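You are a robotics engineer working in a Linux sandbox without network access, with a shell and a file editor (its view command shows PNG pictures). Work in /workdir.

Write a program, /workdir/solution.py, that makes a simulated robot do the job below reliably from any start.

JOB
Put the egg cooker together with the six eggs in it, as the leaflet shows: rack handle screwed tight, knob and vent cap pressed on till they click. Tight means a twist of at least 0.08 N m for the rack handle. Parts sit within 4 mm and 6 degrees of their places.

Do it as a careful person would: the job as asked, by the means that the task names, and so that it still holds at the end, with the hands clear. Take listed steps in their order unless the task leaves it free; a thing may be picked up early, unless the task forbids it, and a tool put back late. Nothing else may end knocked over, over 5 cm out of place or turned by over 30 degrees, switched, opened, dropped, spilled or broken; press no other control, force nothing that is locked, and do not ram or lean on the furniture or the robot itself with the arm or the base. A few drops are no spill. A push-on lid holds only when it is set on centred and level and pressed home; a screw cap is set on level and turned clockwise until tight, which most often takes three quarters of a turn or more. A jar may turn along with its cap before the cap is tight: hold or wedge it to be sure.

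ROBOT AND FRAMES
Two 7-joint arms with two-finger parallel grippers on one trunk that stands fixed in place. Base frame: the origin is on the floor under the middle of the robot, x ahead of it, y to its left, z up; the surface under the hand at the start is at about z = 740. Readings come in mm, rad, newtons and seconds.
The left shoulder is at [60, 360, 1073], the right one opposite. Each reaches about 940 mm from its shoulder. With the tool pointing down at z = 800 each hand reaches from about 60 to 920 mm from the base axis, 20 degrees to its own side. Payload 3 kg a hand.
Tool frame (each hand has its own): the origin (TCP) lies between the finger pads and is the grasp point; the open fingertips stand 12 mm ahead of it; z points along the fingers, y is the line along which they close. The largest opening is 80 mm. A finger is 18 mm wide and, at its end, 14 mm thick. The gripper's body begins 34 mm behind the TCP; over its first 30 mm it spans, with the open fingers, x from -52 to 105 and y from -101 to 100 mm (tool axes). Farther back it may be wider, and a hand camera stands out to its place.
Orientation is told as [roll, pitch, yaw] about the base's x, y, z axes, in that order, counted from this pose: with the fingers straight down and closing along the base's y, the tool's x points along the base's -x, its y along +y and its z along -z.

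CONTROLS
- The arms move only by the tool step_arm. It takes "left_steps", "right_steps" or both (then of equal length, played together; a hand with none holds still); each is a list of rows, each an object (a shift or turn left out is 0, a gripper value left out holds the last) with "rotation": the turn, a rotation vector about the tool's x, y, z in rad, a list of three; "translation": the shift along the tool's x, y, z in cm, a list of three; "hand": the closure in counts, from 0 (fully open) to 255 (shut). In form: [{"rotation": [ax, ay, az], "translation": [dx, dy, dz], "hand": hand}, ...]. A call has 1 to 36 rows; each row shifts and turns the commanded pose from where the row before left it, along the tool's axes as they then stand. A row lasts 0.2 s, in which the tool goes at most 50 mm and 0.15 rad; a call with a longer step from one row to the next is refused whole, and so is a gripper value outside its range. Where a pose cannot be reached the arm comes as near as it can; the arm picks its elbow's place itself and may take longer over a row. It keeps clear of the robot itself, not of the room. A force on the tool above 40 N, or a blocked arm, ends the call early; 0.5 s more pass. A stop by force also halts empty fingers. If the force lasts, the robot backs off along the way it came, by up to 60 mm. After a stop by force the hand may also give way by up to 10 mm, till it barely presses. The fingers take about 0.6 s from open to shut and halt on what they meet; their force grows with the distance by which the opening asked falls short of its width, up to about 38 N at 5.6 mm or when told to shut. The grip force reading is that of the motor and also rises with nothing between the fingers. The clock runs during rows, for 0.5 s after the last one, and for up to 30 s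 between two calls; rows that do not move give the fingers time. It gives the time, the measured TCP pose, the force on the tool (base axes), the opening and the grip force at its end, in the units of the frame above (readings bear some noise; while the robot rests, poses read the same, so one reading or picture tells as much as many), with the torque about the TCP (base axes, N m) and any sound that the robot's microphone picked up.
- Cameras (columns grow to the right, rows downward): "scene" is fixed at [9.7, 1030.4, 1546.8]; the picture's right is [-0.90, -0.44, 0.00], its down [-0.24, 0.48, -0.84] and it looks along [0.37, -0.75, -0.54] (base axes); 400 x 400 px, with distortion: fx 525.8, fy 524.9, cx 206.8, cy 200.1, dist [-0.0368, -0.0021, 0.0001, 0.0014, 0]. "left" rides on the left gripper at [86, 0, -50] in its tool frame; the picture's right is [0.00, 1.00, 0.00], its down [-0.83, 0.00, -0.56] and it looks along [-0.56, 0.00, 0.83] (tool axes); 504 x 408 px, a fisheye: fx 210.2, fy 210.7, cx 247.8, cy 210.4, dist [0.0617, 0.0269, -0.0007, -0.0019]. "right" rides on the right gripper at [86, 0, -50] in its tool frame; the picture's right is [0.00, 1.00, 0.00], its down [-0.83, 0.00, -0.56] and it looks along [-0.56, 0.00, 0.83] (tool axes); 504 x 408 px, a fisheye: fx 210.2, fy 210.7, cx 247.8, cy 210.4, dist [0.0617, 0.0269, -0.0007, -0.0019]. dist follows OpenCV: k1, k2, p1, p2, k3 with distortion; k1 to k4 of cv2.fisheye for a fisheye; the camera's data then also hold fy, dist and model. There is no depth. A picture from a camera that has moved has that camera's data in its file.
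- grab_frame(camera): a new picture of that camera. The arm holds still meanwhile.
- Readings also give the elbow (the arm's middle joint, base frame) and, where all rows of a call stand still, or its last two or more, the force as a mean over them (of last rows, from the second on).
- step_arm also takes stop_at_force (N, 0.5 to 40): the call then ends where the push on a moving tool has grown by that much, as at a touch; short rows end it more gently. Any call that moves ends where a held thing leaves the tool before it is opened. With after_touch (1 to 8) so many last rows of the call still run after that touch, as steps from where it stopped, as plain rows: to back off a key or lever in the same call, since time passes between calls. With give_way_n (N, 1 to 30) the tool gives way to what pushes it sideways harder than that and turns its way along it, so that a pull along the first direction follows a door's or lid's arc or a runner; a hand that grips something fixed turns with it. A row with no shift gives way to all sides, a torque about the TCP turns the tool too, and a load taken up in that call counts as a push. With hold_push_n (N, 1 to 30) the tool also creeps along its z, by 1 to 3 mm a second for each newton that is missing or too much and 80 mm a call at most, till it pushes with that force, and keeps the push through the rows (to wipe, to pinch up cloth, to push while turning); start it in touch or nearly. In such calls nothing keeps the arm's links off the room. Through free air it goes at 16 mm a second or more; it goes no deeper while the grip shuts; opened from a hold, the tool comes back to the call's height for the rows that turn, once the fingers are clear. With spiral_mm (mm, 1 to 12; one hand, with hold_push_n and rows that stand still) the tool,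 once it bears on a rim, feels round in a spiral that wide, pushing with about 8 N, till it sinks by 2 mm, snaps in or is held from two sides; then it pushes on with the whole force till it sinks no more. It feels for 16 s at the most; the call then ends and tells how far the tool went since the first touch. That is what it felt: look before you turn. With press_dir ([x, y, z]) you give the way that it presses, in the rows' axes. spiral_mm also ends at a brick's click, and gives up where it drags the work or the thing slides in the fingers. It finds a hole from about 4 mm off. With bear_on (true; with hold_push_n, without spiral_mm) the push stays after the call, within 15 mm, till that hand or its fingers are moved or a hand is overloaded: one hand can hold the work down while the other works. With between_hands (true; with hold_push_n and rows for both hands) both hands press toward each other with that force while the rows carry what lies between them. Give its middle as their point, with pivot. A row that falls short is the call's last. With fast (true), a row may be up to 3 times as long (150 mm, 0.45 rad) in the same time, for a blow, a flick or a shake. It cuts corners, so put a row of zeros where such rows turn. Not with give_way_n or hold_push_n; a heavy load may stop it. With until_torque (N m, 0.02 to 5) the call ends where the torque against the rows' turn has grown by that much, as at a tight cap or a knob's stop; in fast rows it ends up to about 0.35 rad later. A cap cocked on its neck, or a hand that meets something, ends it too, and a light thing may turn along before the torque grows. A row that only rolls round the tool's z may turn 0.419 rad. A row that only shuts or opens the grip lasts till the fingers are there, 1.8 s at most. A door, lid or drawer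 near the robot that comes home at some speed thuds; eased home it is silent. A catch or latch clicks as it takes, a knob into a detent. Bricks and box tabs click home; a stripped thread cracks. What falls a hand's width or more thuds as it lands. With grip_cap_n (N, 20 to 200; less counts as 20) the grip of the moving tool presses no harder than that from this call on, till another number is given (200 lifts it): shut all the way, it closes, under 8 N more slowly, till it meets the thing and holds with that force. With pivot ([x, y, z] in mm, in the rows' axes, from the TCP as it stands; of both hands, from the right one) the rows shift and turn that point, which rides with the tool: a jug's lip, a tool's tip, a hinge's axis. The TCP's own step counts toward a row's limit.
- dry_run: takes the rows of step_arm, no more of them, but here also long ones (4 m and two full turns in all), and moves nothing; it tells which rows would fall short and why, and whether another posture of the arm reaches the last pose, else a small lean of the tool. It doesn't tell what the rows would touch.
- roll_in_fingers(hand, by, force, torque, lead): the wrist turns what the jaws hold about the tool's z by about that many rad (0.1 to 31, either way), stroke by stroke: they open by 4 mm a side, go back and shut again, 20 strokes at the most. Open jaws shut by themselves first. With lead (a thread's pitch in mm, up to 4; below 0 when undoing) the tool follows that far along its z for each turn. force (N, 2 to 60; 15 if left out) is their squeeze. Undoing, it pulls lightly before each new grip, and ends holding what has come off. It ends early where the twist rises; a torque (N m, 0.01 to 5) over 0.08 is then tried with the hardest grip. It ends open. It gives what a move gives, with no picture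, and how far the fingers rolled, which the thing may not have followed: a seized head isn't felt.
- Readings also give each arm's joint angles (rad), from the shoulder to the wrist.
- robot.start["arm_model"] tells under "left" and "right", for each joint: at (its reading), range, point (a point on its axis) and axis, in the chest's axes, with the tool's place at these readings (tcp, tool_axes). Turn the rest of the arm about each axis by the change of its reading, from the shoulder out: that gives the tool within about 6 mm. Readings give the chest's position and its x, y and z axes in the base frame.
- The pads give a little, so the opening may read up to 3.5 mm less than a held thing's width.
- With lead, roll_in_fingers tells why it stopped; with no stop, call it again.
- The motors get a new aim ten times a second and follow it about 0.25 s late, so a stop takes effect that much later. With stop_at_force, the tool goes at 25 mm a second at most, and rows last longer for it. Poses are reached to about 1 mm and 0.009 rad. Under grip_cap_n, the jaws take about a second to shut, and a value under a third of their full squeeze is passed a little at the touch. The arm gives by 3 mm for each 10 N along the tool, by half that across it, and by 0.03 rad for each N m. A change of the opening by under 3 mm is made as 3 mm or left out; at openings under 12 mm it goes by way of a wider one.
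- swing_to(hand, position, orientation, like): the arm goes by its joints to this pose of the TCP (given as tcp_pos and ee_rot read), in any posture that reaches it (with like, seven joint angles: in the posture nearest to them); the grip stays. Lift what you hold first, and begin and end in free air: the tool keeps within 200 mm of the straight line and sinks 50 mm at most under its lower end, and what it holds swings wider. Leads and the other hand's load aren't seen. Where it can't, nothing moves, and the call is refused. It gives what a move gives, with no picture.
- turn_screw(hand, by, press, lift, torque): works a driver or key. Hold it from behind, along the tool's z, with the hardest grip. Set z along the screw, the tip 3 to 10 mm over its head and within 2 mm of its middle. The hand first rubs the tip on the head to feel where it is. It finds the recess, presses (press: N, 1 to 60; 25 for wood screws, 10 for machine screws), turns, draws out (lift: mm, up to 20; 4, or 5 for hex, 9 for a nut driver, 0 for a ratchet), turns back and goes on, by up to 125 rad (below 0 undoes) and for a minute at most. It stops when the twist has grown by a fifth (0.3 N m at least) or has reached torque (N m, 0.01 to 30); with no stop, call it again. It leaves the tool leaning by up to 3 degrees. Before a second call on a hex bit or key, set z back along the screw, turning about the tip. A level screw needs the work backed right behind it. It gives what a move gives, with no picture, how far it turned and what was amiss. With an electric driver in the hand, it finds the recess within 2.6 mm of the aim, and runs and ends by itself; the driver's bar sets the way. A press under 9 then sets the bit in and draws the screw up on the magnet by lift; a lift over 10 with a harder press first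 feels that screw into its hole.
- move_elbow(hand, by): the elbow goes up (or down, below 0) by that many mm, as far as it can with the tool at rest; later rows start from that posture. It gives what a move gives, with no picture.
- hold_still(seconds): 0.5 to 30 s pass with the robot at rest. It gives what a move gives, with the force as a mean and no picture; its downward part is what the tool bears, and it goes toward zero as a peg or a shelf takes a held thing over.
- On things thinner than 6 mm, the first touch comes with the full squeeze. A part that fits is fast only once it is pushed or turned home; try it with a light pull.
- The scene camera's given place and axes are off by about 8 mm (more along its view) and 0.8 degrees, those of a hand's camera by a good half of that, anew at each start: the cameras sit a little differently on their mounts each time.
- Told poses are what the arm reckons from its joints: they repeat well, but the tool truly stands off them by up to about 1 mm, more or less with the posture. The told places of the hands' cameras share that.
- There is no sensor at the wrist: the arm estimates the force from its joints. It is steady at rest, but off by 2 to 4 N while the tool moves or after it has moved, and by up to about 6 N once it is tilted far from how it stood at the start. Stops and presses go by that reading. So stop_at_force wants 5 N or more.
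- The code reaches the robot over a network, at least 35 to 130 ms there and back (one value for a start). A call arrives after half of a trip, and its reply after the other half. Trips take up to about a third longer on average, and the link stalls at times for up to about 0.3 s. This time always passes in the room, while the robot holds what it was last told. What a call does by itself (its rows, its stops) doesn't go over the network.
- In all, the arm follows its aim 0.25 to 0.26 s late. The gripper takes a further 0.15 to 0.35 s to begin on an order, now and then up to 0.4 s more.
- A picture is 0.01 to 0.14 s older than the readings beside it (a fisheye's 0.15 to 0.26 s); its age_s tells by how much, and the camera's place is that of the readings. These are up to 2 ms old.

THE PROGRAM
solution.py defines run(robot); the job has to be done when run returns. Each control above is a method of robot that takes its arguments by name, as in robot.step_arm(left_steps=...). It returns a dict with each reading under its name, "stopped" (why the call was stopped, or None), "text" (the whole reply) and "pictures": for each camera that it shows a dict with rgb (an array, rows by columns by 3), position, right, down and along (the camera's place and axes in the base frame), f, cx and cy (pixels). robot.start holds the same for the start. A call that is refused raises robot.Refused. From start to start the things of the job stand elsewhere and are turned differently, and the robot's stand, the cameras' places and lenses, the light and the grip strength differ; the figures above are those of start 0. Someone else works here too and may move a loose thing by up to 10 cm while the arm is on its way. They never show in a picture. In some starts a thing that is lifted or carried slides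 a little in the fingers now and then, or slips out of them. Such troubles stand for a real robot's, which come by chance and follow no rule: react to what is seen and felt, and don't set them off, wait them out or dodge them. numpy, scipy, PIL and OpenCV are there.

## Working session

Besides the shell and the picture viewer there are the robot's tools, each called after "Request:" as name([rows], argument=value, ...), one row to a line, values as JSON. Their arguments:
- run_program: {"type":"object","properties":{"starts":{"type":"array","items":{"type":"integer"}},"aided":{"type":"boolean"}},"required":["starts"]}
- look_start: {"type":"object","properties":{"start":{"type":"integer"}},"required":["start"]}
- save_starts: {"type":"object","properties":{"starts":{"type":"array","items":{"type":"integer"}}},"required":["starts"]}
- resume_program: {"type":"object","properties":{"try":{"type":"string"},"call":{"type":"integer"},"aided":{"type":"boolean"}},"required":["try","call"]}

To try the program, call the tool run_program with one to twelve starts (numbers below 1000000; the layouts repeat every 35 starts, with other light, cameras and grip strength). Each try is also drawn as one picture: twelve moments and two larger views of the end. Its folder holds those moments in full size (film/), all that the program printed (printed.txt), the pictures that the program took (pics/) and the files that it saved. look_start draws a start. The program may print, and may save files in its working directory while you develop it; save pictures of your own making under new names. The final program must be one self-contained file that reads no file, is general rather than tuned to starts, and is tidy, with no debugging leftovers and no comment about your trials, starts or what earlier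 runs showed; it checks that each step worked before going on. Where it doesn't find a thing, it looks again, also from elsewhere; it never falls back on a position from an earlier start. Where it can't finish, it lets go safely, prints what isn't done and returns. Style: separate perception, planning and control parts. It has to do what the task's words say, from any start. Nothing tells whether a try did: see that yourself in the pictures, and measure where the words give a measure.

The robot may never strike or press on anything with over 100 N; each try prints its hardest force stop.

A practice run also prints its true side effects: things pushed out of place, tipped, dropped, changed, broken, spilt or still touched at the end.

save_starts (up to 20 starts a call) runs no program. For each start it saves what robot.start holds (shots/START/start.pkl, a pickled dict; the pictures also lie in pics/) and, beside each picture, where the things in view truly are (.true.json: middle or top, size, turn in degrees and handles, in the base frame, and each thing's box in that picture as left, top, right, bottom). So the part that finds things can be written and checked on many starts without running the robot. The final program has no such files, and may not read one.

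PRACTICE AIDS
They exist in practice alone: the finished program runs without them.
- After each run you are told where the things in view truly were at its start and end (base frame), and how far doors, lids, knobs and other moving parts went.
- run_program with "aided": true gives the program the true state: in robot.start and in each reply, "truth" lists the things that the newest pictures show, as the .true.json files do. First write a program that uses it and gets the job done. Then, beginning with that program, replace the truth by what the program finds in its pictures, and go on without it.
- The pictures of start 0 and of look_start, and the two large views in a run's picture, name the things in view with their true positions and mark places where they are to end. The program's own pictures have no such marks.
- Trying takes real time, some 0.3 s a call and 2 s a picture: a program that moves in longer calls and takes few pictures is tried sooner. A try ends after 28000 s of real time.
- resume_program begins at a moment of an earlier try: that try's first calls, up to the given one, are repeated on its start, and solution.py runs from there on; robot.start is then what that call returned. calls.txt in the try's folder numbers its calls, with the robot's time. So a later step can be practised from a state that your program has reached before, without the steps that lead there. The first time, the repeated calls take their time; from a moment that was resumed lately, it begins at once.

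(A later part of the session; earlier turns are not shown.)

Request:
run_program(starts=[154,155,156,157,158,159,160,161,163,175,181,184])

```text
start 154: the program ran to its end; ended at 921 s after 391 calls; force stops 0; side effects: none; picture: runs/030_start154/film.png
truly, at the start (base frame, mm): egg cooker base middle [503.0, -6.0, 768.0], turned -90.0 degrees; egg rack middle [523.0, 286.0, 765.0], turned 179.0 degrees; fresh egg middle [375.0, -237.0, 768.0], turned -86.0 degrees; fresh egg middle [498.0, -248.0, 772.0], turned -94.0 degrees; fresh egg middle [422.0, -305.0, 772.0], turned -94.0 degrees; fresh egg middle [758.0, -181.0, 768.0], turned -173.0 degrees; fresh egg middle [417.0, -367.0, 772.0], turned -94.0 degrees; fresh egg middle [772.0, -283.0, 768.0], turned -31.0 degrees; upper tier middle [714.0, 241.0, 799.0], turned -87.0 degrees; poaching cup middle [718.0, 71.0, 756.0], turned -88.0 degrees; poaching cup middle [668.0, -20.0, 756.0], turned -75.0 degrees; poaching cup middle [667.0, -100.0, 756.0], turned -90.0 degrees; poaching cup middle [767.0, -36.0, 756.0], turned -84.0 degrees; cooker lid middle [637.0, -272.0, 778.0], turned -88.0 degrees; water beaker middle [530.0, -176.0, 773.0], turned -87.0 degrees; rack handle middle [455.0, -157.0, 752.0], turned -81.0 degrees
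truly, at the end (base frame, mm): egg cooker base middle [503.0, -6.0, 768.0], turned -90.0 degrees; egg rack middle [535.0, -6.0, 805.0], turned 90.0 degrees; fresh egg middle [570.0, -7.0, 813.0], turned -102.0 degrees; fresh egg middle [571.0, 53.0, 813.0], turned -7.0 degrees; fresh egg middle [500.0, -66.0, 813.0], turned -82.0 degrees; fresh egg middle [501.0, -6.0, 813.0], turned -163.0 degrees; fresh egg middle [501.0, 54.0, 813.0], turned -26.0 degrees; fresh egg middle [570.0, -66.0, 813.0], turned 37.0 degrees; upper tier middle [536.0, -7.0, 847.0], turned -90.0 degrees; poaching cup middle [569.0, -58.0, 878.0], turned -89.0 degrees; poaching cup middle [506.0, 42.0, 878.0], turned -86.0 degrees; poaching cup middle [504.0, -57.0, 878.0], turned 8.0 degrees; poaching cup middle [570.0, 43.0, 878.0], turned -84.0 degrees; cooker lid middle [536.0, -8.0, 914.0], turned -90.0 degrees; water beaker middle [421.0, -46.0, 787.0], turned -56.0 degrees; steam vent cap middle [536.0, -8.0, 954.0], turned -32.0 degrees

start 155: the program ran to its end; ended at 724 s after 317 calls; force stops 0; side effects: none; picture: runs/030_start155/film.png
truly, at the start (base frame, mm): egg cooker base middle [547.0, -110.0, 768.0], turned -90.0 degrees; egg rack middle [556.0, 151.0, 765.0], turned -97.0 degrees; fresh egg middle [475.0, -351.0, 772.0], turned -85.0 degrees; fresh egg middle [547.0, -345.0, 772.0], turned -85.0 degrees; fresh egg middle [480.0, -413.0, 772.0], turned -85.0 degrees; fresh egg middle [552.0, -407.0, 772.0], turned -85.0 degrees; fresh egg middle [401.0, -468.0, 768.0], turned 66.0 degrees; fresh egg middle [557.0, -469.0, 772.0], turned -85.0 degrees; upper tier middle [774.0, 144.0, 799.0], turned 85.0 degrees; poaching cup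 middle [723.0, -26.0, 756.0], turned -92.0 degrees; poaching cup middle [738.0, -103.0, 756.0], turned -87.0 degrees; poaching cup middle [704.0, -210.0, 756.0], turned -89.0 degrees; poaching cup middle [820.0, -199.0, 756.0], turned -86.0 degrees; cooker lid middle [762.0, -383.0, 778.0], turned -79.0 degrees; water beaker middle [534.0, -251.0, 773.0], turned -19.0 degrees; rack handle middle [438.0, -251.0, 752.0], turned 151.0 degrees
truly, at the end (base frame, mm): egg cooker base middle [547.0, -110.0, 768.0], turned -90.0 degrees; egg rack middle [579.0, -109.0, 805.0], turned -89.0 degrees; fresh egg middle [543.0, -50.0, 813.0], turned -6.0 degrees; fresh egg middle [615.0, -169.0, 813.0], turned -20.0 degrees; fresh egg middle [544.0, -170.0, 813.0], turned -127.0 degrees; fresh egg middle [544.0, -110.0, 813.0], turned 66.0 degrees; upper tier middle [581.0, -110.0, 847.0], turned 90.0 degrees; poaching cup middle [613.0, -160.0, 878.0], turned -97.0 degrees; poaching cup middle [614.0, -60.0, 878.0], turned -65.0 degrees; poaching cup middle [550.0, -161.0, 878.0], turned 8.0 degrees; poaching cup middle [548.0, -60.0, 878.0], turned -85.0 degrees; cooker lid middle [582.0, -110.0, 914.0], turned -90.0 degrees; water beaker middle [466.0, -150.0, 787.0], turned -68.0 degrees; steam vent cap middle [582.0, -110.0, 954.0], turned -98.0 degrees; timer knob middle [469.0, -72.0, 779.0], turned -24.0 degrees; dye box middle [492.0, -555.0, 748.0], turned -2.0 degrees

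start 156: the program ran to its end; ended at 763 s after 348 calls; force stops 0; side effects: none; picture: runs/030_start156/film.png
truly, at the start (base frame, mm): egg cooker base middle [447.0, -110.0, 768.0], turned -90.0 degrees; egg rack middle [381.0, 139.0, 765.0], turned -87.0 degrees; fresh egg middle [376.0, -334.0, 772.0], turned -99.0 degrees; fresh egg middle [447.0, -346.0, 772.0], turned -99.0 degrees; fresh egg middle [366.0, -396.0, 772.0], turned -99.0 degrees; fresh egg middle [437.0, -407.0, 772.0], turned -99.0 degrees; fresh egg middle [356.0, -457.0, 772.0], turned -99.0 degrees; fresh egg middle [428.0, -468.0, 772.0], turned -99.0 degrees; upper tier middle [585.0, 146.0, 799.0], turned -88.0 degrees; poaching cup middle [701.0, -192.0, 756.0], turned -163.0 degrees; poaching cup middle [655.0, -100.0, 756.0], turned -122.0 degrees; poaching cup middle [712.0, -301.0, 756.0], turned -171.0 degrees; poaching cup middle [725.0, 85.0, 756.0], turned 98.0 degrees; cooker lid middle [579.0, -360.0, 778.0], turned -91.0 degrees; water beaker middle [317.0, -264.0, 773.0], turned -156.0 degrees; rack handle middle [434.0, -248.0, 752.0], turned 175.0 degrees
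truly, at the end (base frame, mm): egg cooker base middle [447.0, -110.0, 768.0], turned -90.0 degrees; egg rack middle [480.0, -110.0, 805.0], turned -90.0 degrees; fresh egg middle [445.0, -170.0, 813.0], turned -102.0 degrees; fresh egg middle [515.0, -169.0, 813.0], turned -49.0 degrees; fresh egg middle [445.0, -110.0, 813.0], turned 156.0 degrees; upper tier middle [480.0, -110.0, 847.0], turned 90.0 degrees; poaching cup middle [448.0, -161.0, 878.0], turned -166.0 degrees; poaching cup middle [512.0, -59.0, 878.0], turned -100.0 degrees; poaching cup middle [448.0, -60.0, 878.0], turned -171.0 degrees; poaching cup middle [513.0, -161.0, 878.0], turned 95.0 degrees; cooker lid middle [481.0, -110.0, 914.0], turned -90.0 degrees; water beaker middle [366.0, -151.0, 787.0], turned -157.0 degrees; steam vent cap middle [481.0, -110.0, 954.0], turned -88.0 degrees; timer knob middle [369.0, -72.0, 779.0], turned -40.0 degrees; dye box middle [392.0, -555.0, 748.0], turned -2.0 degrees; pulp tray middle [402.0, -401.0, 749.0], turned -99.0 degrees

start 157: the program ran to its end; ended at 702 s after 314 calls; force stops 0; side effects: none; picture: runs/030_start157/film.png
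truly, at the start (base frame, mm): egg cooker base middle [494.0, 51.0, 768.0], turned -90.0 degrees; egg rack middle [457.0, 290.0, 765.0], turned -87.0 degrees; fresh egg middle [434.0, -188.0, 772.0], turned -92.0 degrees; fresh egg middle [506.0, -191.0, 772.0], turned -92.0 degrees; fresh egg middle [432.0, -250.0, 772.0], turned -92.0 degrees; fresh egg middle [499.0, -112.0, 768.0], turned -11.0 degrees; fresh egg middle [348.0, -297.0, 768.0], turned 152.0 degrees; fresh egg middle [501.0, -315.0, 772.0], turned -92.0 degrees; upper tier middle [625.0, 280.0, 799.0], turned -89.0 degrees; poaching cup middle [759.0, 313.0, 756.0], turned -100.0 degrees; poaching cup middle [661.0, -70.0, 756.0], turned 105.0 degrees; poaching cup middle [777.0, -189.0, 756.0], turned -173.0 degrees; poaching cup middle [672.0, 59.0, 756.0], turned 76.0 degrees; cooker lid middle [634.0, -230.0, 778.0], turned -91.0 degrees; water beaker middle [772.0, -82.0, 773.0], turned 20.0 degrees; rack handle middle [404.0, -107.0, 762.0], turned -98.0 degrees
truly, at the end (base frame, mm): egg cooker base middle [491.0, 52.0, 768.0], turned -90.0 degrees; egg rack middle [523.0, 51.0, 805.0], turned -89.0 degrees; fresh egg middle [560.0, -8.0, 813.0], turned -138.0 degrees; fresh egg middle [490.0, -9.0, 813.0], turned -98.0 degrees; fresh egg middle [488.0, 51.0, 813.0], turned -37.0 degrees; fresh egg middle [558.0, 52.0, 813.0], turned 143.0 degrees; fresh egg middle [487.0, 110.0, 813.0], turned -27.0 degrees; upper tier middle [525.0, 52.0, 847.0], turned -90.0 degrees; poaching cup middle [558.0, 1.0, 878.0], turned -98.0 degrees; poaching cup middle [492.0, 102.0, 878.0], turned 123.0 degrees; poaching cup middle [493.0, 1.0, 878.0], turned -168.0 degrees; poaching cup middle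 [558.0, 101.0, 878.0], turned 76.0 degrees; cooker lid middle [526.0, 53.0, 914.0], turned -90.0 degrees; water beaker middle [410.0, 12.0, 787.0], turned 20.0 degrees; steam vent cap middle [526.0, 53.0, 954.0], turned 70.0 degrees; timer knob middle [413.0, 90.0, 779.0], turned -27.0 degrees

start 158: the program ran to its end; ended at 710 s after 326 calls; force stops 0; side effects: none; picture: runs/030_start158/film.png
truly, at the start (base frame, mm): egg cooker base middle [553.0, 54.0, 768.0], turned -87.0 degrees; egg rack middle [500.0, 299.0, 765.0], turned -88.0 degrees; fresh egg middle [458.0, -177.0, 772.0], turned -86.0 degrees; fresh egg middle [530.0, -172.0, 772.0], turned -86.0 degrees; fresh egg middle [437.0, -100.0, 768.0], turned 87.0 degrees; fresh egg middle [534.0, -234.0, 772.0], turned -86.0 degrees; fresh egg middle [466.0, -301.0, 772.0], turned -86.0 degrees; fresh egg middle [538.0, -296.0, 772.0], turned -86.0 degrees; upper tier middle [739.0, 304.0, 799.0], turned 15.0 degrees; poaching cup middle [733.0, 130.0, 756.0], turned 103.0 degrees; poaching cup middle [711.0, -17.0, 756.0], turned -90.0 degrees; poaching cup middle [806.0, 14.0, 756.0], turned -74.0 degrees; poaching cup middle [836.0, -72.0, 756.0], turned -6.0 degrees; cooker lid middle [713.0, -242.0, 778.0], turned 105.0 degrees; water beaker middle [590.0, -90.0, 773.0], turned -92.0 degrees; rack handle middle [525.0, -91.0, 752.0], turned 27.0 degrees
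truly, at the end (base frame, mm): egg cooker base middle [553.0, 54.0, 768.0], turned -87.0 degrees; egg rack middle [585.0, 56.0, 805.0], turned -86.0 degrees; fresh egg middle [624.0, -1.0, 812.0], turned -26.0 degrees; fresh egg middle [550.0, 54.0, 813.0], turned 20.0 degrees; fresh egg middle [620.0, 59.0, 813.0], turned 49.0 degrees; fresh egg middle [554.0, -6.0, 813.0], turned -161.0 degrees; fresh egg middle [546.0, 113.0, 813.0], turned -18.0 degrees; upper tier middle [586.0, 55.0, 847.0], turned 93.0 degrees; poaching cup middle [552.0, 104.0, 878.0], turned 126.0 degrees; poaching cup middle [620.0, 8.0, 878.0], turned 111.0 degrees; poaching cup middle [556.0, 3.0, 878.0], turned 171.0 degrees; poaching cup middle [616.0, 108.0, 878.0], turned 19.0 degrees; cooker lid middle [586.0, 55.0, 914.0], turned 92.0 degrees; water beaker middle [474.0, 9.0, 787.0], turned -40.0 degrees; steam vent cap middle [586.0, 55.0, 954.0], turned -124.0 degrees; timer knob middle [472.0, 88.0, 779.0], turned 144.0 degrees

start 159: the program ran to its end; ended at 904 s after 404 calls; force stops 0; side effects: none; picture: runs/030_start159/film.png
truly, at the start (base frame, mm): egg cooker base middle [427.0, -7.0, 768.0], turned -94.0 degrees; egg rack middle [395.0, 244.0, 765.0], turned -171.0 degrees; fresh egg middle [368.0, -219.0, 772.0], turned -90.0 degrees; fresh egg middle [440.0, -219.0, 772.0], turned -90.0 degrees; fresh egg middle [368.0, -281.0, 772.0], turned -90.0 degrees; fresh egg middle [440.0, -281.0, 772.0], turned -90.0 degrees; fresh egg middle [368.0, -343.0, 772.0], turned -90.0 degrees; fresh egg middle [465.0, -431.0, 761.0], turned 5.0 degrees; upper tier middle [592.0, 240.0, 799.0], turned -92.0 degrees; poaching cup middle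 [719.0, 262.0, 756.0], turned -91.0 degrees; poaching cup middle [604.0, 89.0, 756.0], turned -87.0 degrees; poaching cup middle [602.0, -36.0, 756.0], turned -82.0 degrees; poaching cup middle [702.0, -85.0, 756.0], turned -32.0 degrees; cooker lid middle [644.0, -269.0, 778.0], turned -65.0 degrees; water beaker middle [482.0, -162.0, 773.0], turned -90.0 degrees; rack handle middle [318.0, -160.0, 752.0], turned -89.0 degrees
truly, at the end (base frame, mm): egg cooker base middle [426.0, -8.0, 768.0], turned -94.0 degrees; egg rack middle [459.0, -10.0, 805.0], turned -93.0 degrees; fresh egg middle [424.0, -8.0, 812.0], turned 177.0 degrees; fresh egg middle [494.0, -12.0, 812.0], turned -63.0 degrees; fresh egg middle [421.0, -68.0, 813.0], turned -116.0 degrees; fresh egg middle [491.0, -72.0, 812.0], turned 177.0 degrees; upper tier middle [460.0, -10.0, 847.0], turned -94.0 degrees; poaching cup middle [488.0, -62.0, 878.0], turned -94.0 degrees; poaching cup middle [496.0, 37.0, 878.0], turned -85.0 degrees; poaching cup middle [432.0, 43.0, 878.0], turned -84.0 degrees; poaching cup middle [424.0, -56.0, 878.0], turned -34.0 degrees; cooker lid middle [461.0, -9.0, 914.0], turned -95.0 degrees; water beaker middle [341.0, -42.0, 787.0], turned -123.0 degrees; steam vent cap middle [461.0, -9.0, 954.0], turned 107.0 degrees; timer knob middle [351.0, 36.0, 779.0], turned -99.0 degrees; dye box middle [392.0, -455.0, 748.0], turned -2.0 degrees

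start 160: the program ran to its end; ended at 677 s after 312 calls; force stops 0; side effects: none; picture: runs/030_start160/film.png
truly, at the start (base frame, mm): egg cooker base middle [547.0, -10.0, 768.0], turned -90.0 degrees; egg rack middle [498.0, 311.0, 765.0], turned 72.0 degrees; fresh egg middle [483.0, -216.0, 772.0], turned -90.0 degrees; fresh egg middle [555.0, -216.0, 772.0], turned -90.0 degrees; fresh egg middle [483.0, -278.0, 772.0], turned -90.0 degrees; fresh egg middle [555.0, -278.0, 772.0], turned -90.0 degrees; fresh egg middle [483.0, -340.0, 772.0], turned -90.0 degrees; fresh egg middle [555.0, -340.0, 772.0], turned -90.0 degrees; upper tier middle [755.0, 243.0, 799.0], turned -108.0 degrees; poaching cup middle [715.0, 66.0, 756.0], turned -166.0 degrees; poaching cup middle [726.0, -15.0, 756.0], turned -96.0 degrees; poaching cup middle [712.0, -94.0, 756.0], turned -97.0 degrees; poaching cup middle [810.0, -63.0, 756.0], turned -103.0 degrees; cooker lid middle [702.0, -280.0, 778.0], turned -83.0 degrees; water beaker middle [533.0, 160.0, 773.0], turned 8.0 degrees; rack handle middle [452.0, -155.0, 762.0], turned -89.0 degrees
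truly, at the end (base frame, mm): egg cooker base middle [548.0, -9.0, 768.0], turned -90.0 degrees; egg rack middle [580.0, -9.0, 805.0], turned 90.0 degrees; fresh egg middle [544.0, 50.0, 813.0], turned -56.0 degrees; fresh egg middle [545.0, -10.0, 813.0], turned 172.0 degrees; fresh egg middle [545.0, -70.0, 813.0], turned -3.0 degrees; fresh egg middle [615.0, -69.0, 813.0], turned -24.0 degrees; fresh egg middle [615.0, -9.0, 813.0], turned -96.0 degrees; upper tier middle [581.0, -9.0, 847.0], turned -90.0 degrees; poaching cup middle [548.0, 40.0, 878.0], turned 115.0 degrees; poaching cup middle [549.0, -59.0, 878.0], turned -94.0 degrees; poaching cup middle [613.0, 41.0, 878.0], turned 174.0 degrees; poaching cup middle [613.0, -59.0, 878.0], turned -151.0 degrees; cooker lid middle [582.0, -9.0, 914.0], turned -90.0 degrees; water beaker middle [465.0, -49.0, 787.0], turned 9.0 degrees; steam vent cap middle [582.0, -9.0, 954.0], turned 107.0 degrees; timer knob middle [469.0, 29.0, 779.0], turned -93.0 degrees

start 161: the program ran to its end; ended at 999 s after 422 calls; force stops 0; side effects: none; picture: runs/030_start161/film.png
truly, at the start (base frame, mm): egg cooker base middle [403.0, 39.0, 768.0], turned -91.0 degrees; egg rack middle [351.0, 293.0, 765.0], turned 178.0 degrees; fresh egg middle [288.0, -117.0, 768.0], turned 24.0 degrees; fresh egg middle [409.0, -187.0, 772.0], turned -93.0 degrees; fresh egg middle [334.0, -245.0, 772.0], turned -93.0 degrees; fresh egg middle [406.0, -249.0, 772.0], turned -93.0 degrees; fresh egg middle [253.0, -280.0, 768.0], turned -53.0 degrees; fresh egg middle [403.0, -311.0, 772.0], turned -93.0 degrees; upper tier middle [542.0, 290.0, 799.0], turned -92.0 degrees; poaching cup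 middle [564.0, 124.0, 756.0], turned 11.0 degrees; poaching cup middle [682.0, -102.0, 756.0], turned 125.0 degrees; poaching cup middle [567.0, -50.0, 756.0], turned -90.0 degrees; poaching cup middle [685.0, 233.0, 756.0], turned 87.0 degrees; cooker lid middle [541.0, -196.0, 778.0], turned 93.0 degrees; water beaker middle [432.0, -112.0, 773.0], turned -90.0 degrees; rack handle middle [379.0, -110.0, 752.0], turned -137.0 degrees
truly, at the end (base frame, mm): egg cooker base middle [404.0, 36.0, 768.0], turned -90.0 degrees; egg rack middle [437.0, 37.0, 805.0], turned -89.0 degrees; fresh egg middle [401.0, 37.0, 813.0], turned -55.0 degrees; fresh egg middle [472.0, -23.0, 813.0], turned -95.0 degrees; fresh egg middle [403.0, -24.0, 813.0], turned -107.0 degrees; fresh egg middle [472.0, 37.0, 813.0], turned -55.0 degrees; upper tier middle [437.0, 36.0, 847.0], turned -90.0 degrees; poaching cup middle [405.0, 85.0, 878.0], turned -19.0 degrees; poaching cup middle [470.0, 87.0, 878.0], turned 121.0 degrees; poaching cup middle [405.0, -14.0, 878.0], turned -8.0 degrees; poaching cup middle [471.0, -14.0, 878.0], turned 91.0 degrees; cooker lid middle [438.0, 36.0, 914.0], turned 90.0 degrees; water beaker middle [323.0, -5.0, 787.0], turned -45.0 degrees; steam vent cap middle [438.0, 36.0, 954.0], turned -127.0 degrees; timer knob middle [325.0, 74.0, 779.0], turned 0.0 degrees; yolk ball middle [489.0, 492.0, 755.0], turned -90.0 degrees

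start 163: the program ran to its end; ended at 784 s after 332 calls; force stops 0; side effects: none; picture: runs/030_start163/film.png
truly, at the start (base frame, mm): egg cooker base middle [504.0, 48.0, 768.0], turned -94.0 degrees; egg rack middle [457.0, 290.0, 765.0], turned -87.0 degrees; fresh egg middle [673.0, 64.0, 768.0], turned 156.0 degrees; fresh egg middle [505.0, -184.0, 772.0], turned -95.0 degrees; fresh egg middle [428.0, -240.0, 772.0], turned -95.0 degrees; fresh egg middle [500.0, -246.0, 772.0], turned -95.0 degrees; fresh egg middle [347.0, -296.0, 768.0], turned -118.0 degrees; fresh egg middle [495.0, -308.0, 772.0], turned -95.0 degrees; upper tier middle [620.0, 311.0, 799.0], turned -90.0 degrees; poaching cup middle [677.0, 157.0, 756.0], turned -96.0 degrees; poaching cup middle [766.0, 163.0, 756.0], turned 73.0 degrees; poaching cup middle [683.0, -68.0, 756.0], turned -105.0 degrees; poaching cup middle [781.0, -21.0, 756.0], turned -82.0 degrees; cooker lid middle [634.0, -223.0, 778.0], turned -88.0 degrees; water beaker middle [795.0, -97.0, 773.0], turned 75.0 degrees; rack handle middle [440.0, -103.0, 752.0], turned -167.0 degrees
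truly, at the end (base frame, mm): egg cooker base middle [504.0, 47.0, 768.0], turned -94.0 degrees; egg rack middle [537.0, 47.0, 805.0], turned -93.0 degrees; fresh egg middle [572.0, 45.0, 813.0], turned 153.0 degrees; fresh egg middle [499.0, -11.0, 813.0], turned -120.0 degrees; fresh egg middle [569.0, -15.0, 813.0], turned -145.0 degrees; fresh egg middle [575.0, 105.0, 812.0], turned -124.0 degrees; fresh egg middle [502.0, 49.0, 813.0], turned 109.0 degrees; fresh egg middle [506.0, 108.0, 813.0], turned -32.0 degrees; upper tier middle [538.0, 45.0, 847.0], turned -94.0 degrees; poaching cup middle [567.0, -6.0, 878.0], turned -93.0 degrees; poaching cup middle [574.0, 93.0, 878.0], turned 62.0 degrees; poaching cup middle [503.0, -2.0, 878.0], turned -53.0 degrees; poaching cup middle [509.0, 96.0, 878.0], turned -103.0 degrees; cooker lid middle [539.0, 46.0, 914.0], turned -94.0 degrees; water beaker middle [420.0, 12.0, 787.0], turned 71.0 degrees; steam vent cap middle [539.0, 46.0, 954.0], turned 178.0 degrees

start 175: the program ran to its end; ended at 722 s after 330 calls; force stops 0; side effects: none; picture: runs/030_start175/film.png
truly, at the start (base frame, mm): egg cooker base middle [447.0, -60.0, 768.0], turned -90.0 degrees; egg rack middle [400.0, 242.0, 765.0], turned -32.0 degrees; fresh egg middle [523.0, -288.0, 768.0], turned -126.0 degrees; fresh egg middle [440.0, -270.0, 772.0], turned -90.0 degrees; fresh egg middle [325.0, -234.0, 768.0], turned 74.0 degrees; fresh egg middle [510.0, -363.0, 768.0], turned -99.0 degrees; fresh egg middle [368.0, -394.0, 772.0], turned -90.0 degrees; fresh egg middle [440.0, -394.0, 772.0], turned -90.0 degrees; upper tier middle [647.0, 210.0, 799.0], turned 172.0 degrees; poaching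 cup middle [699.0, 73.0, 756.0], turned 172.0 degrees; poaching cup middle [611.0, -12.0, 756.0], turned -67.0 degrees; poaching cup middle [619.0, -133.0, 756.0], turned -97.0 degrees; poaching cup middle [731.0, -86.0, 756.0], turned 23.0 degrees; cooker lid middle [675.0, -305.0, 778.0], turned -81.0 degrees; water beaker middle [441.0, -202.0, 773.0], turned -85.0 degrees; rack handle middle [379.0, -185.0, 752.0], turned 109.0 degrees
truly, at the end (base frame, mm): egg cooker base middle [447.0, -60.0, 768.0], turned -90.0 degrees; egg rack middle [480.0, -61.0, 805.0], turned -90.0 degrees; fresh egg middle [515.0, -121.0, 813.0], turned -21.0 degrees; fresh egg middle [445.0, -121.0, 812.0], turned 0.0 degrees; fresh egg middle [445.0, -61.0, 813.0], turned 52.0 degrees; fresh egg middle [444.0, -1.0, 813.0], turned 41.0 degrees; upper tier middle [480.0, -61.0, 847.0], turned 90.0 degrees; poaching cup middle [514.0, -111.0, 878.0], turned 167.0 degrees; poaching cup middle [448.0, -11.0, 878.0], turned -97.0 degrees; poaching cup middle [448.0, -111.0, 878.0], turned -65.0 degrees; poaching cup middle [513.0, -9.0, 878.0], turned 26.0 degrees; cooker lid middle [480.0, -61.0, 914.0], turned -89.0 degrees; water beaker middle [367.0, -100.0, 787.0], turned -134.0 degrees; steam vent cap middle [480.0, -61.0, 954.0], turned 178.0 degrees; timer knob middle [369.0, -22.0, 779.0], turned -53.0 degrees; dye box middle [392.0, -505.0, 748.0], turned -2.0 degrees

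start 181: the program ran to its end; ended at 763 s after 333 calls; force stops 0; side effects: none; picture: runs/030_start181/film.png
truly, at the start (base frame, mm): egg cooker base middle [590.0, 10.0, 768.0], turned -80.0 degrees; egg rack middle [573.0, 253.0, 765.0], turned -83.0 degrees; fresh egg middle [489.0, -167.0, 768.0], turned 63.0 degrees; fresh egg middle [605.0, -222.0, 772.0], turned -89.0 degrees; fresh egg middle [534.0, -286.0, 772.0], turned -89.0 degrees; fresh egg middle [555.0, -156.0, 768.0], turned 179.0 degrees; fresh egg middle [535.0, -348.0, 772.0], turned -89.0 degrees; fresh egg middle [607.0, -346.0, 772.0], turned -89.0 degrees; upper tier middle [777.0, 251.0, 799.0], turned -8.0 degrees; poaching cup middle [859.0, -2.0, 756.0], turned 125.0 degrees; poaching cup middle [771.0, 6.0, 756.0], turned -95.0 degrees; poaching cup middle [770.0, -102.0, 756.0], turned -66.0 degrees; poaching cup middle [867.0, -136.0, 756.0], turned -1.0 degrees; cooker lid middle [737.0, -272.0, 778.0], turned -88.0 degrees; water beaker middle [627.0, -147.0, 773.0], turned -90.0 degrees; rack handle middle [462.0, -247.0, 752.0], turned 155.0 degrees
truly, at the end (base frame, mm): egg cooker base middle [590.0, 10.0, 768.0], turned -79.0 degrees; egg rack middle [622.0, 15.0, 805.0], turned -78.0 degrees; fresh egg middle [656.0, 22.0, 813.0], turned 76.0 degrees; fresh egg middle [669.0, -36.0, 813.0], turned -13.0 degrees; fresh egg middle [588.0, 8.0, 813.0], turned -129.0 degrees; fresh egg middle [576.0, 67.0, 813.0], turned -129.0 degrees; fresh egg middle [600.0, -51.0, 813.0], turned -149.0 degrees; upper tier middle [622.0, 14.0, 847.0], turned -79.0 degrees; poaching cup middle [664.0, -29.0, 878.0], turned 133.0 degrees; poaching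 cup middle [598.0, -41.0, 878.0], turned -77.0 degrees; poaching cup middle [645.0, 69.0, 878.0], turned -63.0 degrees; poaching cup middle [581.0, 58.0, 878.0], turned 144.0 degrees; cooker lid middle [623.0, 13.0, 914.0], turned -79.0 degrees; water beaker middle [518.0, -45.0, 787.0], turned -89.0 degrees; steam vent cap middle [623.0, 13.0, 954.0], turned 22.0 degrees; timer knob middle [506.0, 33.0, 779.0], turned -30.0 degrees

start 184: the program ran to its end; ended at 769 s after 348 calls; force stops 1, the hardest at 40 N; side effects: none; picture: runs/030_start184/film.png
truly, at the start (base frame, mm): egg cooker base middle [597.0, 41.0, 768.0], turned -90.0 degrees; egg rack middle [529.0, 308.0, 765.0], turned -87.0 degrees; fresh egg middle [580.0, -186.0, 772.0], turned -96.0 degrees; fresh egg middle [652.0, -193.0, 772.0], turned -96.0 degrees; fresh egg middle [574.0, -248.0, 772.0], turned -96.0 degrees; fresh egg middle [646.0, -254.0, 772.0], turned -96.0 degrees; fresh egg middle [568.0, -309.0, 772.0], turned -96.0 degrees; fresh egg middle [640.0, -316.0, 772.0], turned -96.0 degrees; upper tier middle [793.0, 291.0, 799.0], turned 161.0 degrees; poaching cup middle [780.0, 122.0, 756.0], turned -89.0 degrees; poaching cup middle [761.0, 29.0, 756.0], turned -85.0 degrees; poaching cup middle [766.0, -62.0, 756.0], turned -87.0 degrees; poaching cup middle [847.0, -74.0, 756.0], turned -98.0 degrees; cooker lid middle [817.0, -228.0, 778.0], turned -88.0 degrees; water beaker middle [598.0, -107.0, 773.0], turned 115.0 degrees; rack handle middle [698.0, -98.0, 752.0], turned 90.0 degrees
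truly, at the end (base frame, mm): egg cooker base middle [597.0, 41.0, 768.0], turned -90.0 degrees; egg rack middle [630.0, 40.0, 805.0], turned -89.0 degrees; fresh egg middle [596.0, -21.0, 813.0], turned -10.0 degrees; fresh egg middle [665.0, 41.0, 813.0], turned -103.0 degrees; fresh egg middle [663.0, 100.0, 813.0], turned -26.0 degrees; fresh egg middle [666.0, -20.0, 813.0], turned -21.0 degrees; fresh egg middle [594.0, 99.0, 812.0], turned -28.0 degrees; fresh egg middle [595.0, 39.0, 813.0], turned -93.0 degrees; upper tier middle [631.0, 41.0, 847.0], turned 90.0 degrees; poaching cup middle [663.0, 90.0, 878.0], turned -92.0 degrees; poaching cup middle [599.0, 92.0, 878.0], turned -144.0 degrees; poaching cup middle [597.0, -10.0, 878.0], turned -44.0 degrees; poaching cup middle [664.0, -10.0, 878.0], turned 15.0 degrees; cooker lid middle [631.0, 39.0, 914.0], turned -90.0 degrees; water beaker middle [515.0, 0.0, 787.0], turned 154.0 degrees; steam vent cap middle [631.0, 39.0, 954.0], turned -7.0 degrees
```

```bash
cd /workdir && grep TROUBLE runs/030_*/log.txt | cut -c1-220; echo; grep -n -i -E "force|stopp" runs/030_start184/log.txt | grep -v -i "stopped None" | cut -c1-220 | head -40
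```

```text
runs/030_start154/log.txt:> TROUBLE the egg isn't where it was
runs/030_start159/log.txt:> TROUBLE the rack isn't where it was
runs/030_start159/log.txt:> TROUBLE the egg isn't where it was
runs/030_start159/log.txt:> TROUBLE the vent cap isn't where it was
runs/030_start161/log.txt:> TROUBLE stopped in row 4 (right hand): the held thing left the tool; the commanded pose is now the measured one
runs/030_start161/log.txt:> TROUBLE the water beaker slipped out of the fingers
runs/030_start161/log.txt:> TROUBLE the rack handle slipped out of the fingers
runs/030_start161/log.txt:> TROUBLE the lid isn't where it was
runs/030_start161/log.txt:> TROUBLE stopped in row 7 (right hand): the held thing left the tool; the commanded pose is now the measured one
runs/030_start161/log.txt:> TROUBLE the lid slipped out of the fingers
runs/030_start163/log.txt:> TROUBLE the poaching cup isn't where it was

39:#26 step r 5 {'stop_at_force': 8} t72.5 [845.2, -73.9, 776.2] [0.1, -19.9, -33.7] F [0.4, 2.7, -0.9] w 67.0 g 0.1  
46:#32 step r 9 {'stop_at_force': 5} t86.7 [490.3, -123.1, 776.4] [0.9, -19.1, 86.0] F [1.1, -2.4, -2.6] w 56.0 g 16.3 stopped in row 8 (right hand): touch 
59:#42 step l 5 {'stop_at_force': 8} t115.2 [846.4, 101.5, 758.2] [0.0, -10.0, -39.6] F [-0.6, 0.9, 1.3] w 40.0 g 0.0  
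67:#48 step l 16 {'stop_at_force': 5} t127.2 [518.8, 78.3, 789.5] [-0.3, -10.4, -20.1] F [-1.7, 2.1, 0.7] w 27.2 g 27.2 stopped in row 12 (left hand): touch 
72:#51 step l 5  t131.6 [518.4, 78.2, 784.2] [-0.2, -10.9, -20.0] F [-0.8, 0.6, 0.9] w 35.2 g 0.1 stopped in row 3 (left hand): the force on the tool passed its limit at 40 N (the readings are from after the stop); the c
82:#57 step l 7 {'stop_at_force': 8} t140.0 [597.8, -108.2, 795.4] [0.4, 0.3, -69.9] F [-0.2, 1.4, 0.1] w 45.2 g 0.0  [('stops so far', '1, the hardest at 40 N')]
90:#63 step l 18 {'stop_at_force': 5} t151.7 [517.8, -1.3, 809.5] [0.0, 0.4, -30.1] F [-1.2, 0.2, 1.3] w 32.0 g 15.8 stopped in row 15 (left hand): touch [('stops so far', '1, the hardest at 40 N')]
109:#75 step l 8 {'stop_at_force': 8} t168.3 [528.9, 307.6, 774.2] [0.0, 0.2, 2.3] F [0.0, 0.9, -0.3] w 26.6 g 0.1  [('stops so far', '1, the hardest at 40 N')]
117:#81 step l 19 {'stop_at_force': 5} t181.2 [629.8, 39.8, 814.0] [-0.1, 0.3, -0.2] F [-0.2, 1.4, 1.8] w 15.6 g 26.9 stopped in row 18 (left hand): touch [('stops so far', '1, the hardest at 40 N')]
132:#91 step r 7 {'stop_at_force': 8} t198.6 [697.1, -113.4, 761.9] [-0.3, -9.0, 89.5] F [1.4, 0.9, -1.0] w 38.2 g 0.0  [('stops so far', '1, the hardest at 40 N')]
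140:#97 step r 16 {'stop_at_force': 5} t209.6 [628.0, 48.5, 869.5] [-0.1, 70.3, 109.7] F [0.1, 4.0, 2.8] w 26.8 g 27.0 stopped in row 10 (right hand): touch [('stops so far', '1, the hardest at 40 N')]
141:#98 step r 9 {'stop_at_force': 5} t210.9 [628.0, 48.6, 869.5] [-0.3, 70.2, 109.4] F [-0.6, 5.1, 1.9] w 26.8 g 26.9 stopped in row 3 (right hand): touch [('stops so far', '1, the hardest at 40 N')]
142:#99 step r 6 {'hold_push_n': 8, 'press_dir': [-0.9408058391738721, 0.001694722806314941, 0.3389417367202745], 'spiral_mm': 4} t214.4 [626.8, 48.0, 862.9] [0.4, 70.2, 110.0] F [1.1, 5.3, 3.5] w 26.8 g 27.1 stopped in 
154:#107 step r 6 {'stop_at_force': 8} t225.0 [629.2, 41.1, 861.6] [0.0, 0.4, 79.9] F [0.4, 1.2, 1.3] w 37.8 g 0.0  [('stops so far', '1, the hardest at 40 N')]
155:#108 roll r 0 {'by': 30.0, 'force': 15, 'torque': 0.15, 'lead': 1.0} t290.0 [628.3, 38.9, 859.1] [0.2, -0.3, -90.0] F [1.2, 2.5, -0.8] w 42.2 g 0.0  [('stops so far', '1, the hardest at 40 N'), ('fingers rolled', 18.
156:#109 roll r 0 {'by': 30.0, 'force': 15, 'torque': 0.15, 'lead': 1.0} t311.1 [629.3, 38.7, 859.4] [-0.2, 0.2, 77.5] F [0.4, 1.5, -1.9] w 42.2 g 0.1 the twist at the wrist rose to the torque asked for [('stops so far',
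171:#117 step r 10 {'stop_at_force': 8} t323.7 [652.4, -193.3, 777.7] [0.3, 10.0, 38.8] F [-0.5, 3.2, 1.3] w 53.2 g 0.0  [('stops so far', '1, the hardest at 40 N')]
179:#123 step r 12 {'stop_at_force': 5} t336.2 [665.3, 40.9, 818.9] [0.6, 10.2, 31.4] F [0.8, 3.0, -0.9] w 40.6 g 15.8 stopped in row 11 (right hand): touch [('stops so far', '1, the hardest at 40 N')]
199:#133 step r 10 {'stop_at_force': 8} t354.6 [638.0, -315.7, 775.9] [0.0, -19.9, 29.7] F [1.0, -1.5, -0.2] w 53.2 g 0.2  [('stops so far', '1, the hardest at 40 N')]
207:#139 step r 13 {'stop_at_force': 5} t368.7 [593.8, 38.4, 816.9] [-0.8, -19.6, 32.1] F [-0.4, -3.8, -0.5] w 41.4 g 16.3 stopped in row 11 (right hand): touch [('stops so far', '1, the hardest at 40 N')]
227:#149 step r 10 {'stop_at_force': 8} t387.6 [645.6, -254.5, 776.9] [0.0, -0.2, 6.8] F [0.4, 1.8, -2.7] w 53.6 g 0.0  [('stops so far', '1, the hardest at 40 N')]
235:#155 step r 13 {'stop_at_force': 5} t399.8 [666.4, -19.5, 817.9] [0.8, 0.0, 81.3] F [0.3, 1.0, -1.4] w 40.8 g 16.8 stopped in row 12 (right hand): touch [('stops so far', '1, the hardest at 40 N')]
255:#165 step r 10 {'stop_at_force': 8} t418.5 [579.4, -186.1, 775.9] [0.4, 0.3, 35.7] F [-0.1, 1.2, -0.1] w 53.8 g 0.1  [('stops so far', '1, the hardest at 40 N')]
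263:#171 step r 13 {'stop_at_force': 5} t430.0 [596.5, -21.4, 817.2] [1.1, 0.5, 111.1] F [3.1, 1.1, -0.2] w 40.8 g 16.2 stopped in row 11 (right hand): touch [('stops so far', '1, the hardest at 40 N')]
283:#181 step r 10 {'stop_at_force': 8} t445.1 [596.1, -22.1, 817.4] [3.6, -6.4, 40.5] F [0.8, 0.4, -1.5] w 53.4 g 0.1  [('stops so far', '1, the hardest at 40 N')]
291:#187 step r 13 {'stop_at_force': 5} t453.7 [595.0, -22.8, 818.3] [1.2, -9.5, 50.9] F [2.4, 0.2, 0.2] w 41.6 g 18.2 stopped in row 10 (right hand): touch [('stops so far', '1, the hardest at 40 N')]
311:#197 step r 10 {'stop_at_force': 8} t471.7 [573.6, -248.2, 776.6] [0.0, -0.1, 30.5] F [0.0, 0.4, -0.2] w 53.2 g 0.1  [('stops so far', '1, the hardest at 40 N')]
319:#203 step r 12 {'stop_at_force': 5} t485.1 [664.2, 100.3, 818.2] [1.1, -0.2, 101.2] F [-0.4, 0.2, 0.8] w 41.4 g 17.4 stopped in row 9 (right hand): touch [('stops so far', '1, the hardest at 40 N')]
339:#213 step r 10 {'stop_at_force': 8} t505.2 [568.7, -309.1, 776.1] [0.2, 0.0, 4.2] F [0.5, 0.9, -1.2] w 53.6 g 0.0  [('stops so far', '1, the hardest at 40 N')]
347:#219 step r 13 {'stop_at_force': 5} t519.1 [593.7, 99.4, 816.6] [0.8, 0.0, 71.5] F [0.2, 0.6, 0.9] w 41.2 g 15.8 stopped in row 12 (right hand): touch [('stops so far', '1, the hardest at 40 N')]
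383:#235 step l 7 {'stop_at_force': 8} t549.7 [792.3, 290.8, 846.4] [0.1, 0.0, -18.7] F [1.7, -0.3, 1.3] w 26.8 g 0.1  [('stops so far', '1, the hardest at 40 N')]
391:#241 step l 15 {'stop_at_force': 5} t563.0 [630.8, 41.2, 894.4] [0.0, -0.2, -89.7] F [-0.5, 0.7, 0.7] w 15.6 g 26.7 stopped in row 14 (left hand): touch [('stops so far', '1, the hardest at 40 N')]
404:#249 step l 4 {'stop_at_force': 8} t577.6 [491.2, -120.8, 776.9] [0.3, -0.3, 16.9] F [-0.8, 1.5, 1.6] w 67.2 g 0.1  [('stops so far', '1, the hardest at 40 N')]
412:#255 step l 17 {'stop_at_force': 5} t589.4 [664.1, -9.1, 900.7] [0.5, -0.5, 9.9] F [-2.0, 1.8, 0.3] w 56.0 g 18.4 stopped in row 13 (left hand): touch [('stops so far', '1, the hardest at 40 N')]
413:#256 step l 7 {'stop_at_force': 5} t591.0 [664.5, -9.5, 899.1] [0.5, -0.5, 9.9] F [-1.0, 1.7, 1.5] w 56.0 g 18.4 stopped in row 5 (left hand): touch [('stops so far', '1, the hardest at 40 N')]
426:#264 step l 4 {'stop_at_force': 8} t606.3 [778.9, 120.2, 777.6] [0.1, 0.1, -137.6] F [-0.3, 1.0, 1.5] w 67.0 g 0.0  [('stops so far', '1, the hardest at 40 N')]
434:#270 step l 18 {'stop_at_force': 5} t617.7 [661.3, 89.5, 899.5] [0.8, 0.3, -139.8] F [-1.4, 0.6, 2.4] w 55.2 g 16.2 stopped in row 15 (left hand): touch [('stops so far', '1, the hardest at 40 N')]
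449:#280 step r 4 {'stop_at_force': 8} t636.9 [765.9, -62.7, 777.2] [0.1, 0.4, 127.1] F [1.5, 1.6, -0.5] w 67.0 g 0.0  [('stops so far', '1, the hardest at 40 N')]
457:#286 step r 18 {'stop_at_force': 5} t649.1 [598.5, -9.6, 899.2] [0.2, 0.1, 170.2] F [-0.2, 0.9, 0.8] w 56.0 g 18.1 stopped in row 16 (right hand): touch [('stops so far', '1, the hardest at 40 N')]
472:#296 step l 4 {'stop_at_force': 8} t669.0 [759.8, 29.3, 777.7] [-0.4, -9.9, -160.8] F [-0.5, 1.0, 3.1] w 67.0 g 0.2  [('stops so far', '1, the hardest at 40 N')]
```

```bash
cd /workdir && cat dev/final.py && ls src && wc -l src/*
```

```text
import glob,ast,re,sys,collections
src=''.join(open(f).read() for f in sorted(glob.glob('/workdir/src/[a-h]_*.py')))
lines=[l for l in src.split('\n') if '#DEV' not in l]; out='\n'.join(lines)
open(sys.argv[1] if len(sys.argv)>1 else '/workdir/solution.py','w').write(out)
tree=ast.parse(out)
for i,l in enumerate(lines,1):
    if len(l)>120: print('long',i,len(l),l.strip()[:70])
    if l!=l.rstrip(): print('trailing',i)
    if 'log(' in l and 'np.log(' not in l and 'math.log(' not in l: print('log',i,l)
for f in ast.walk(tree):
    if isinstance(f,ast.FunctionDef):
        st={n.id for n in ast.walk(f) if isinstance(n,ast.Name) and isinstance(n.ctx,ast.Store)}|{a.arg for a in f.args.args}
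        ld={n.id for n in ast.walk(f) if isinstance(n,ast.Name) and isinstance(n.ctx,ast.Load)}
        u=st-ld-{'_','self','cls'}
        if u: print('unused',f.name,f.lineno,u)
words=collections.Counter(re.findall(r'\w+',out))
defs=[n.name for n in ast.walk(tree) if isinstance(n,(ast.FunctionDef,ast.ClassDef))]+[t.id for n in tree.body if isinstance(n,ast.Assign) for x in n.targets for t in ast.walk(x) if isinstance(t,ast.Name)]
defs+=[n.attr for n in ast.walk(tree) if isinstance(n,ast.Attribute) and isinstance(n.ctx,ast.Store)]+[a.asname or a.name for n in tree.body if isinstance(n,(ast.Import,ast.ImportFrom)) for a in n.names]
print('once',sorted({d for d in defs if words[d]<2 and not d.startswith('__')}))
stores={n.attr for n in ast.walk(tree) if isinstance(n,ast.Attribute) and isinstance(n.ctx,ast.Store)}-{n.attr for n in ast.walk(tree) if isinstance(n,ast.Attribute) and isinstance(n.ctx,ast.Load)}
print('never read',stores); print(len(lines),'lines',len(out),'bytes')
a_head.py
b_geom.py
c_parts.py
d_see.py
d_see2.py
d_see3.py
d_see4.py
e_kin.py
f_plan.py
f_plan2.py
g_ctl.py
h_job.py
    20 src/a_head.py
   328 src/b_geom.py
    83 src/c_parts.py
   159 src/d_see.py
    49 src/d_see2.py
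   331 src/d_see3.py
   170 src/d_see4.py
   123 src/e_kin.py
   439 src/f_plan.py
   177 src/f_plan2.py
   154 src/g_ctl.py
   533 src/h_job.py
  2566 total
```

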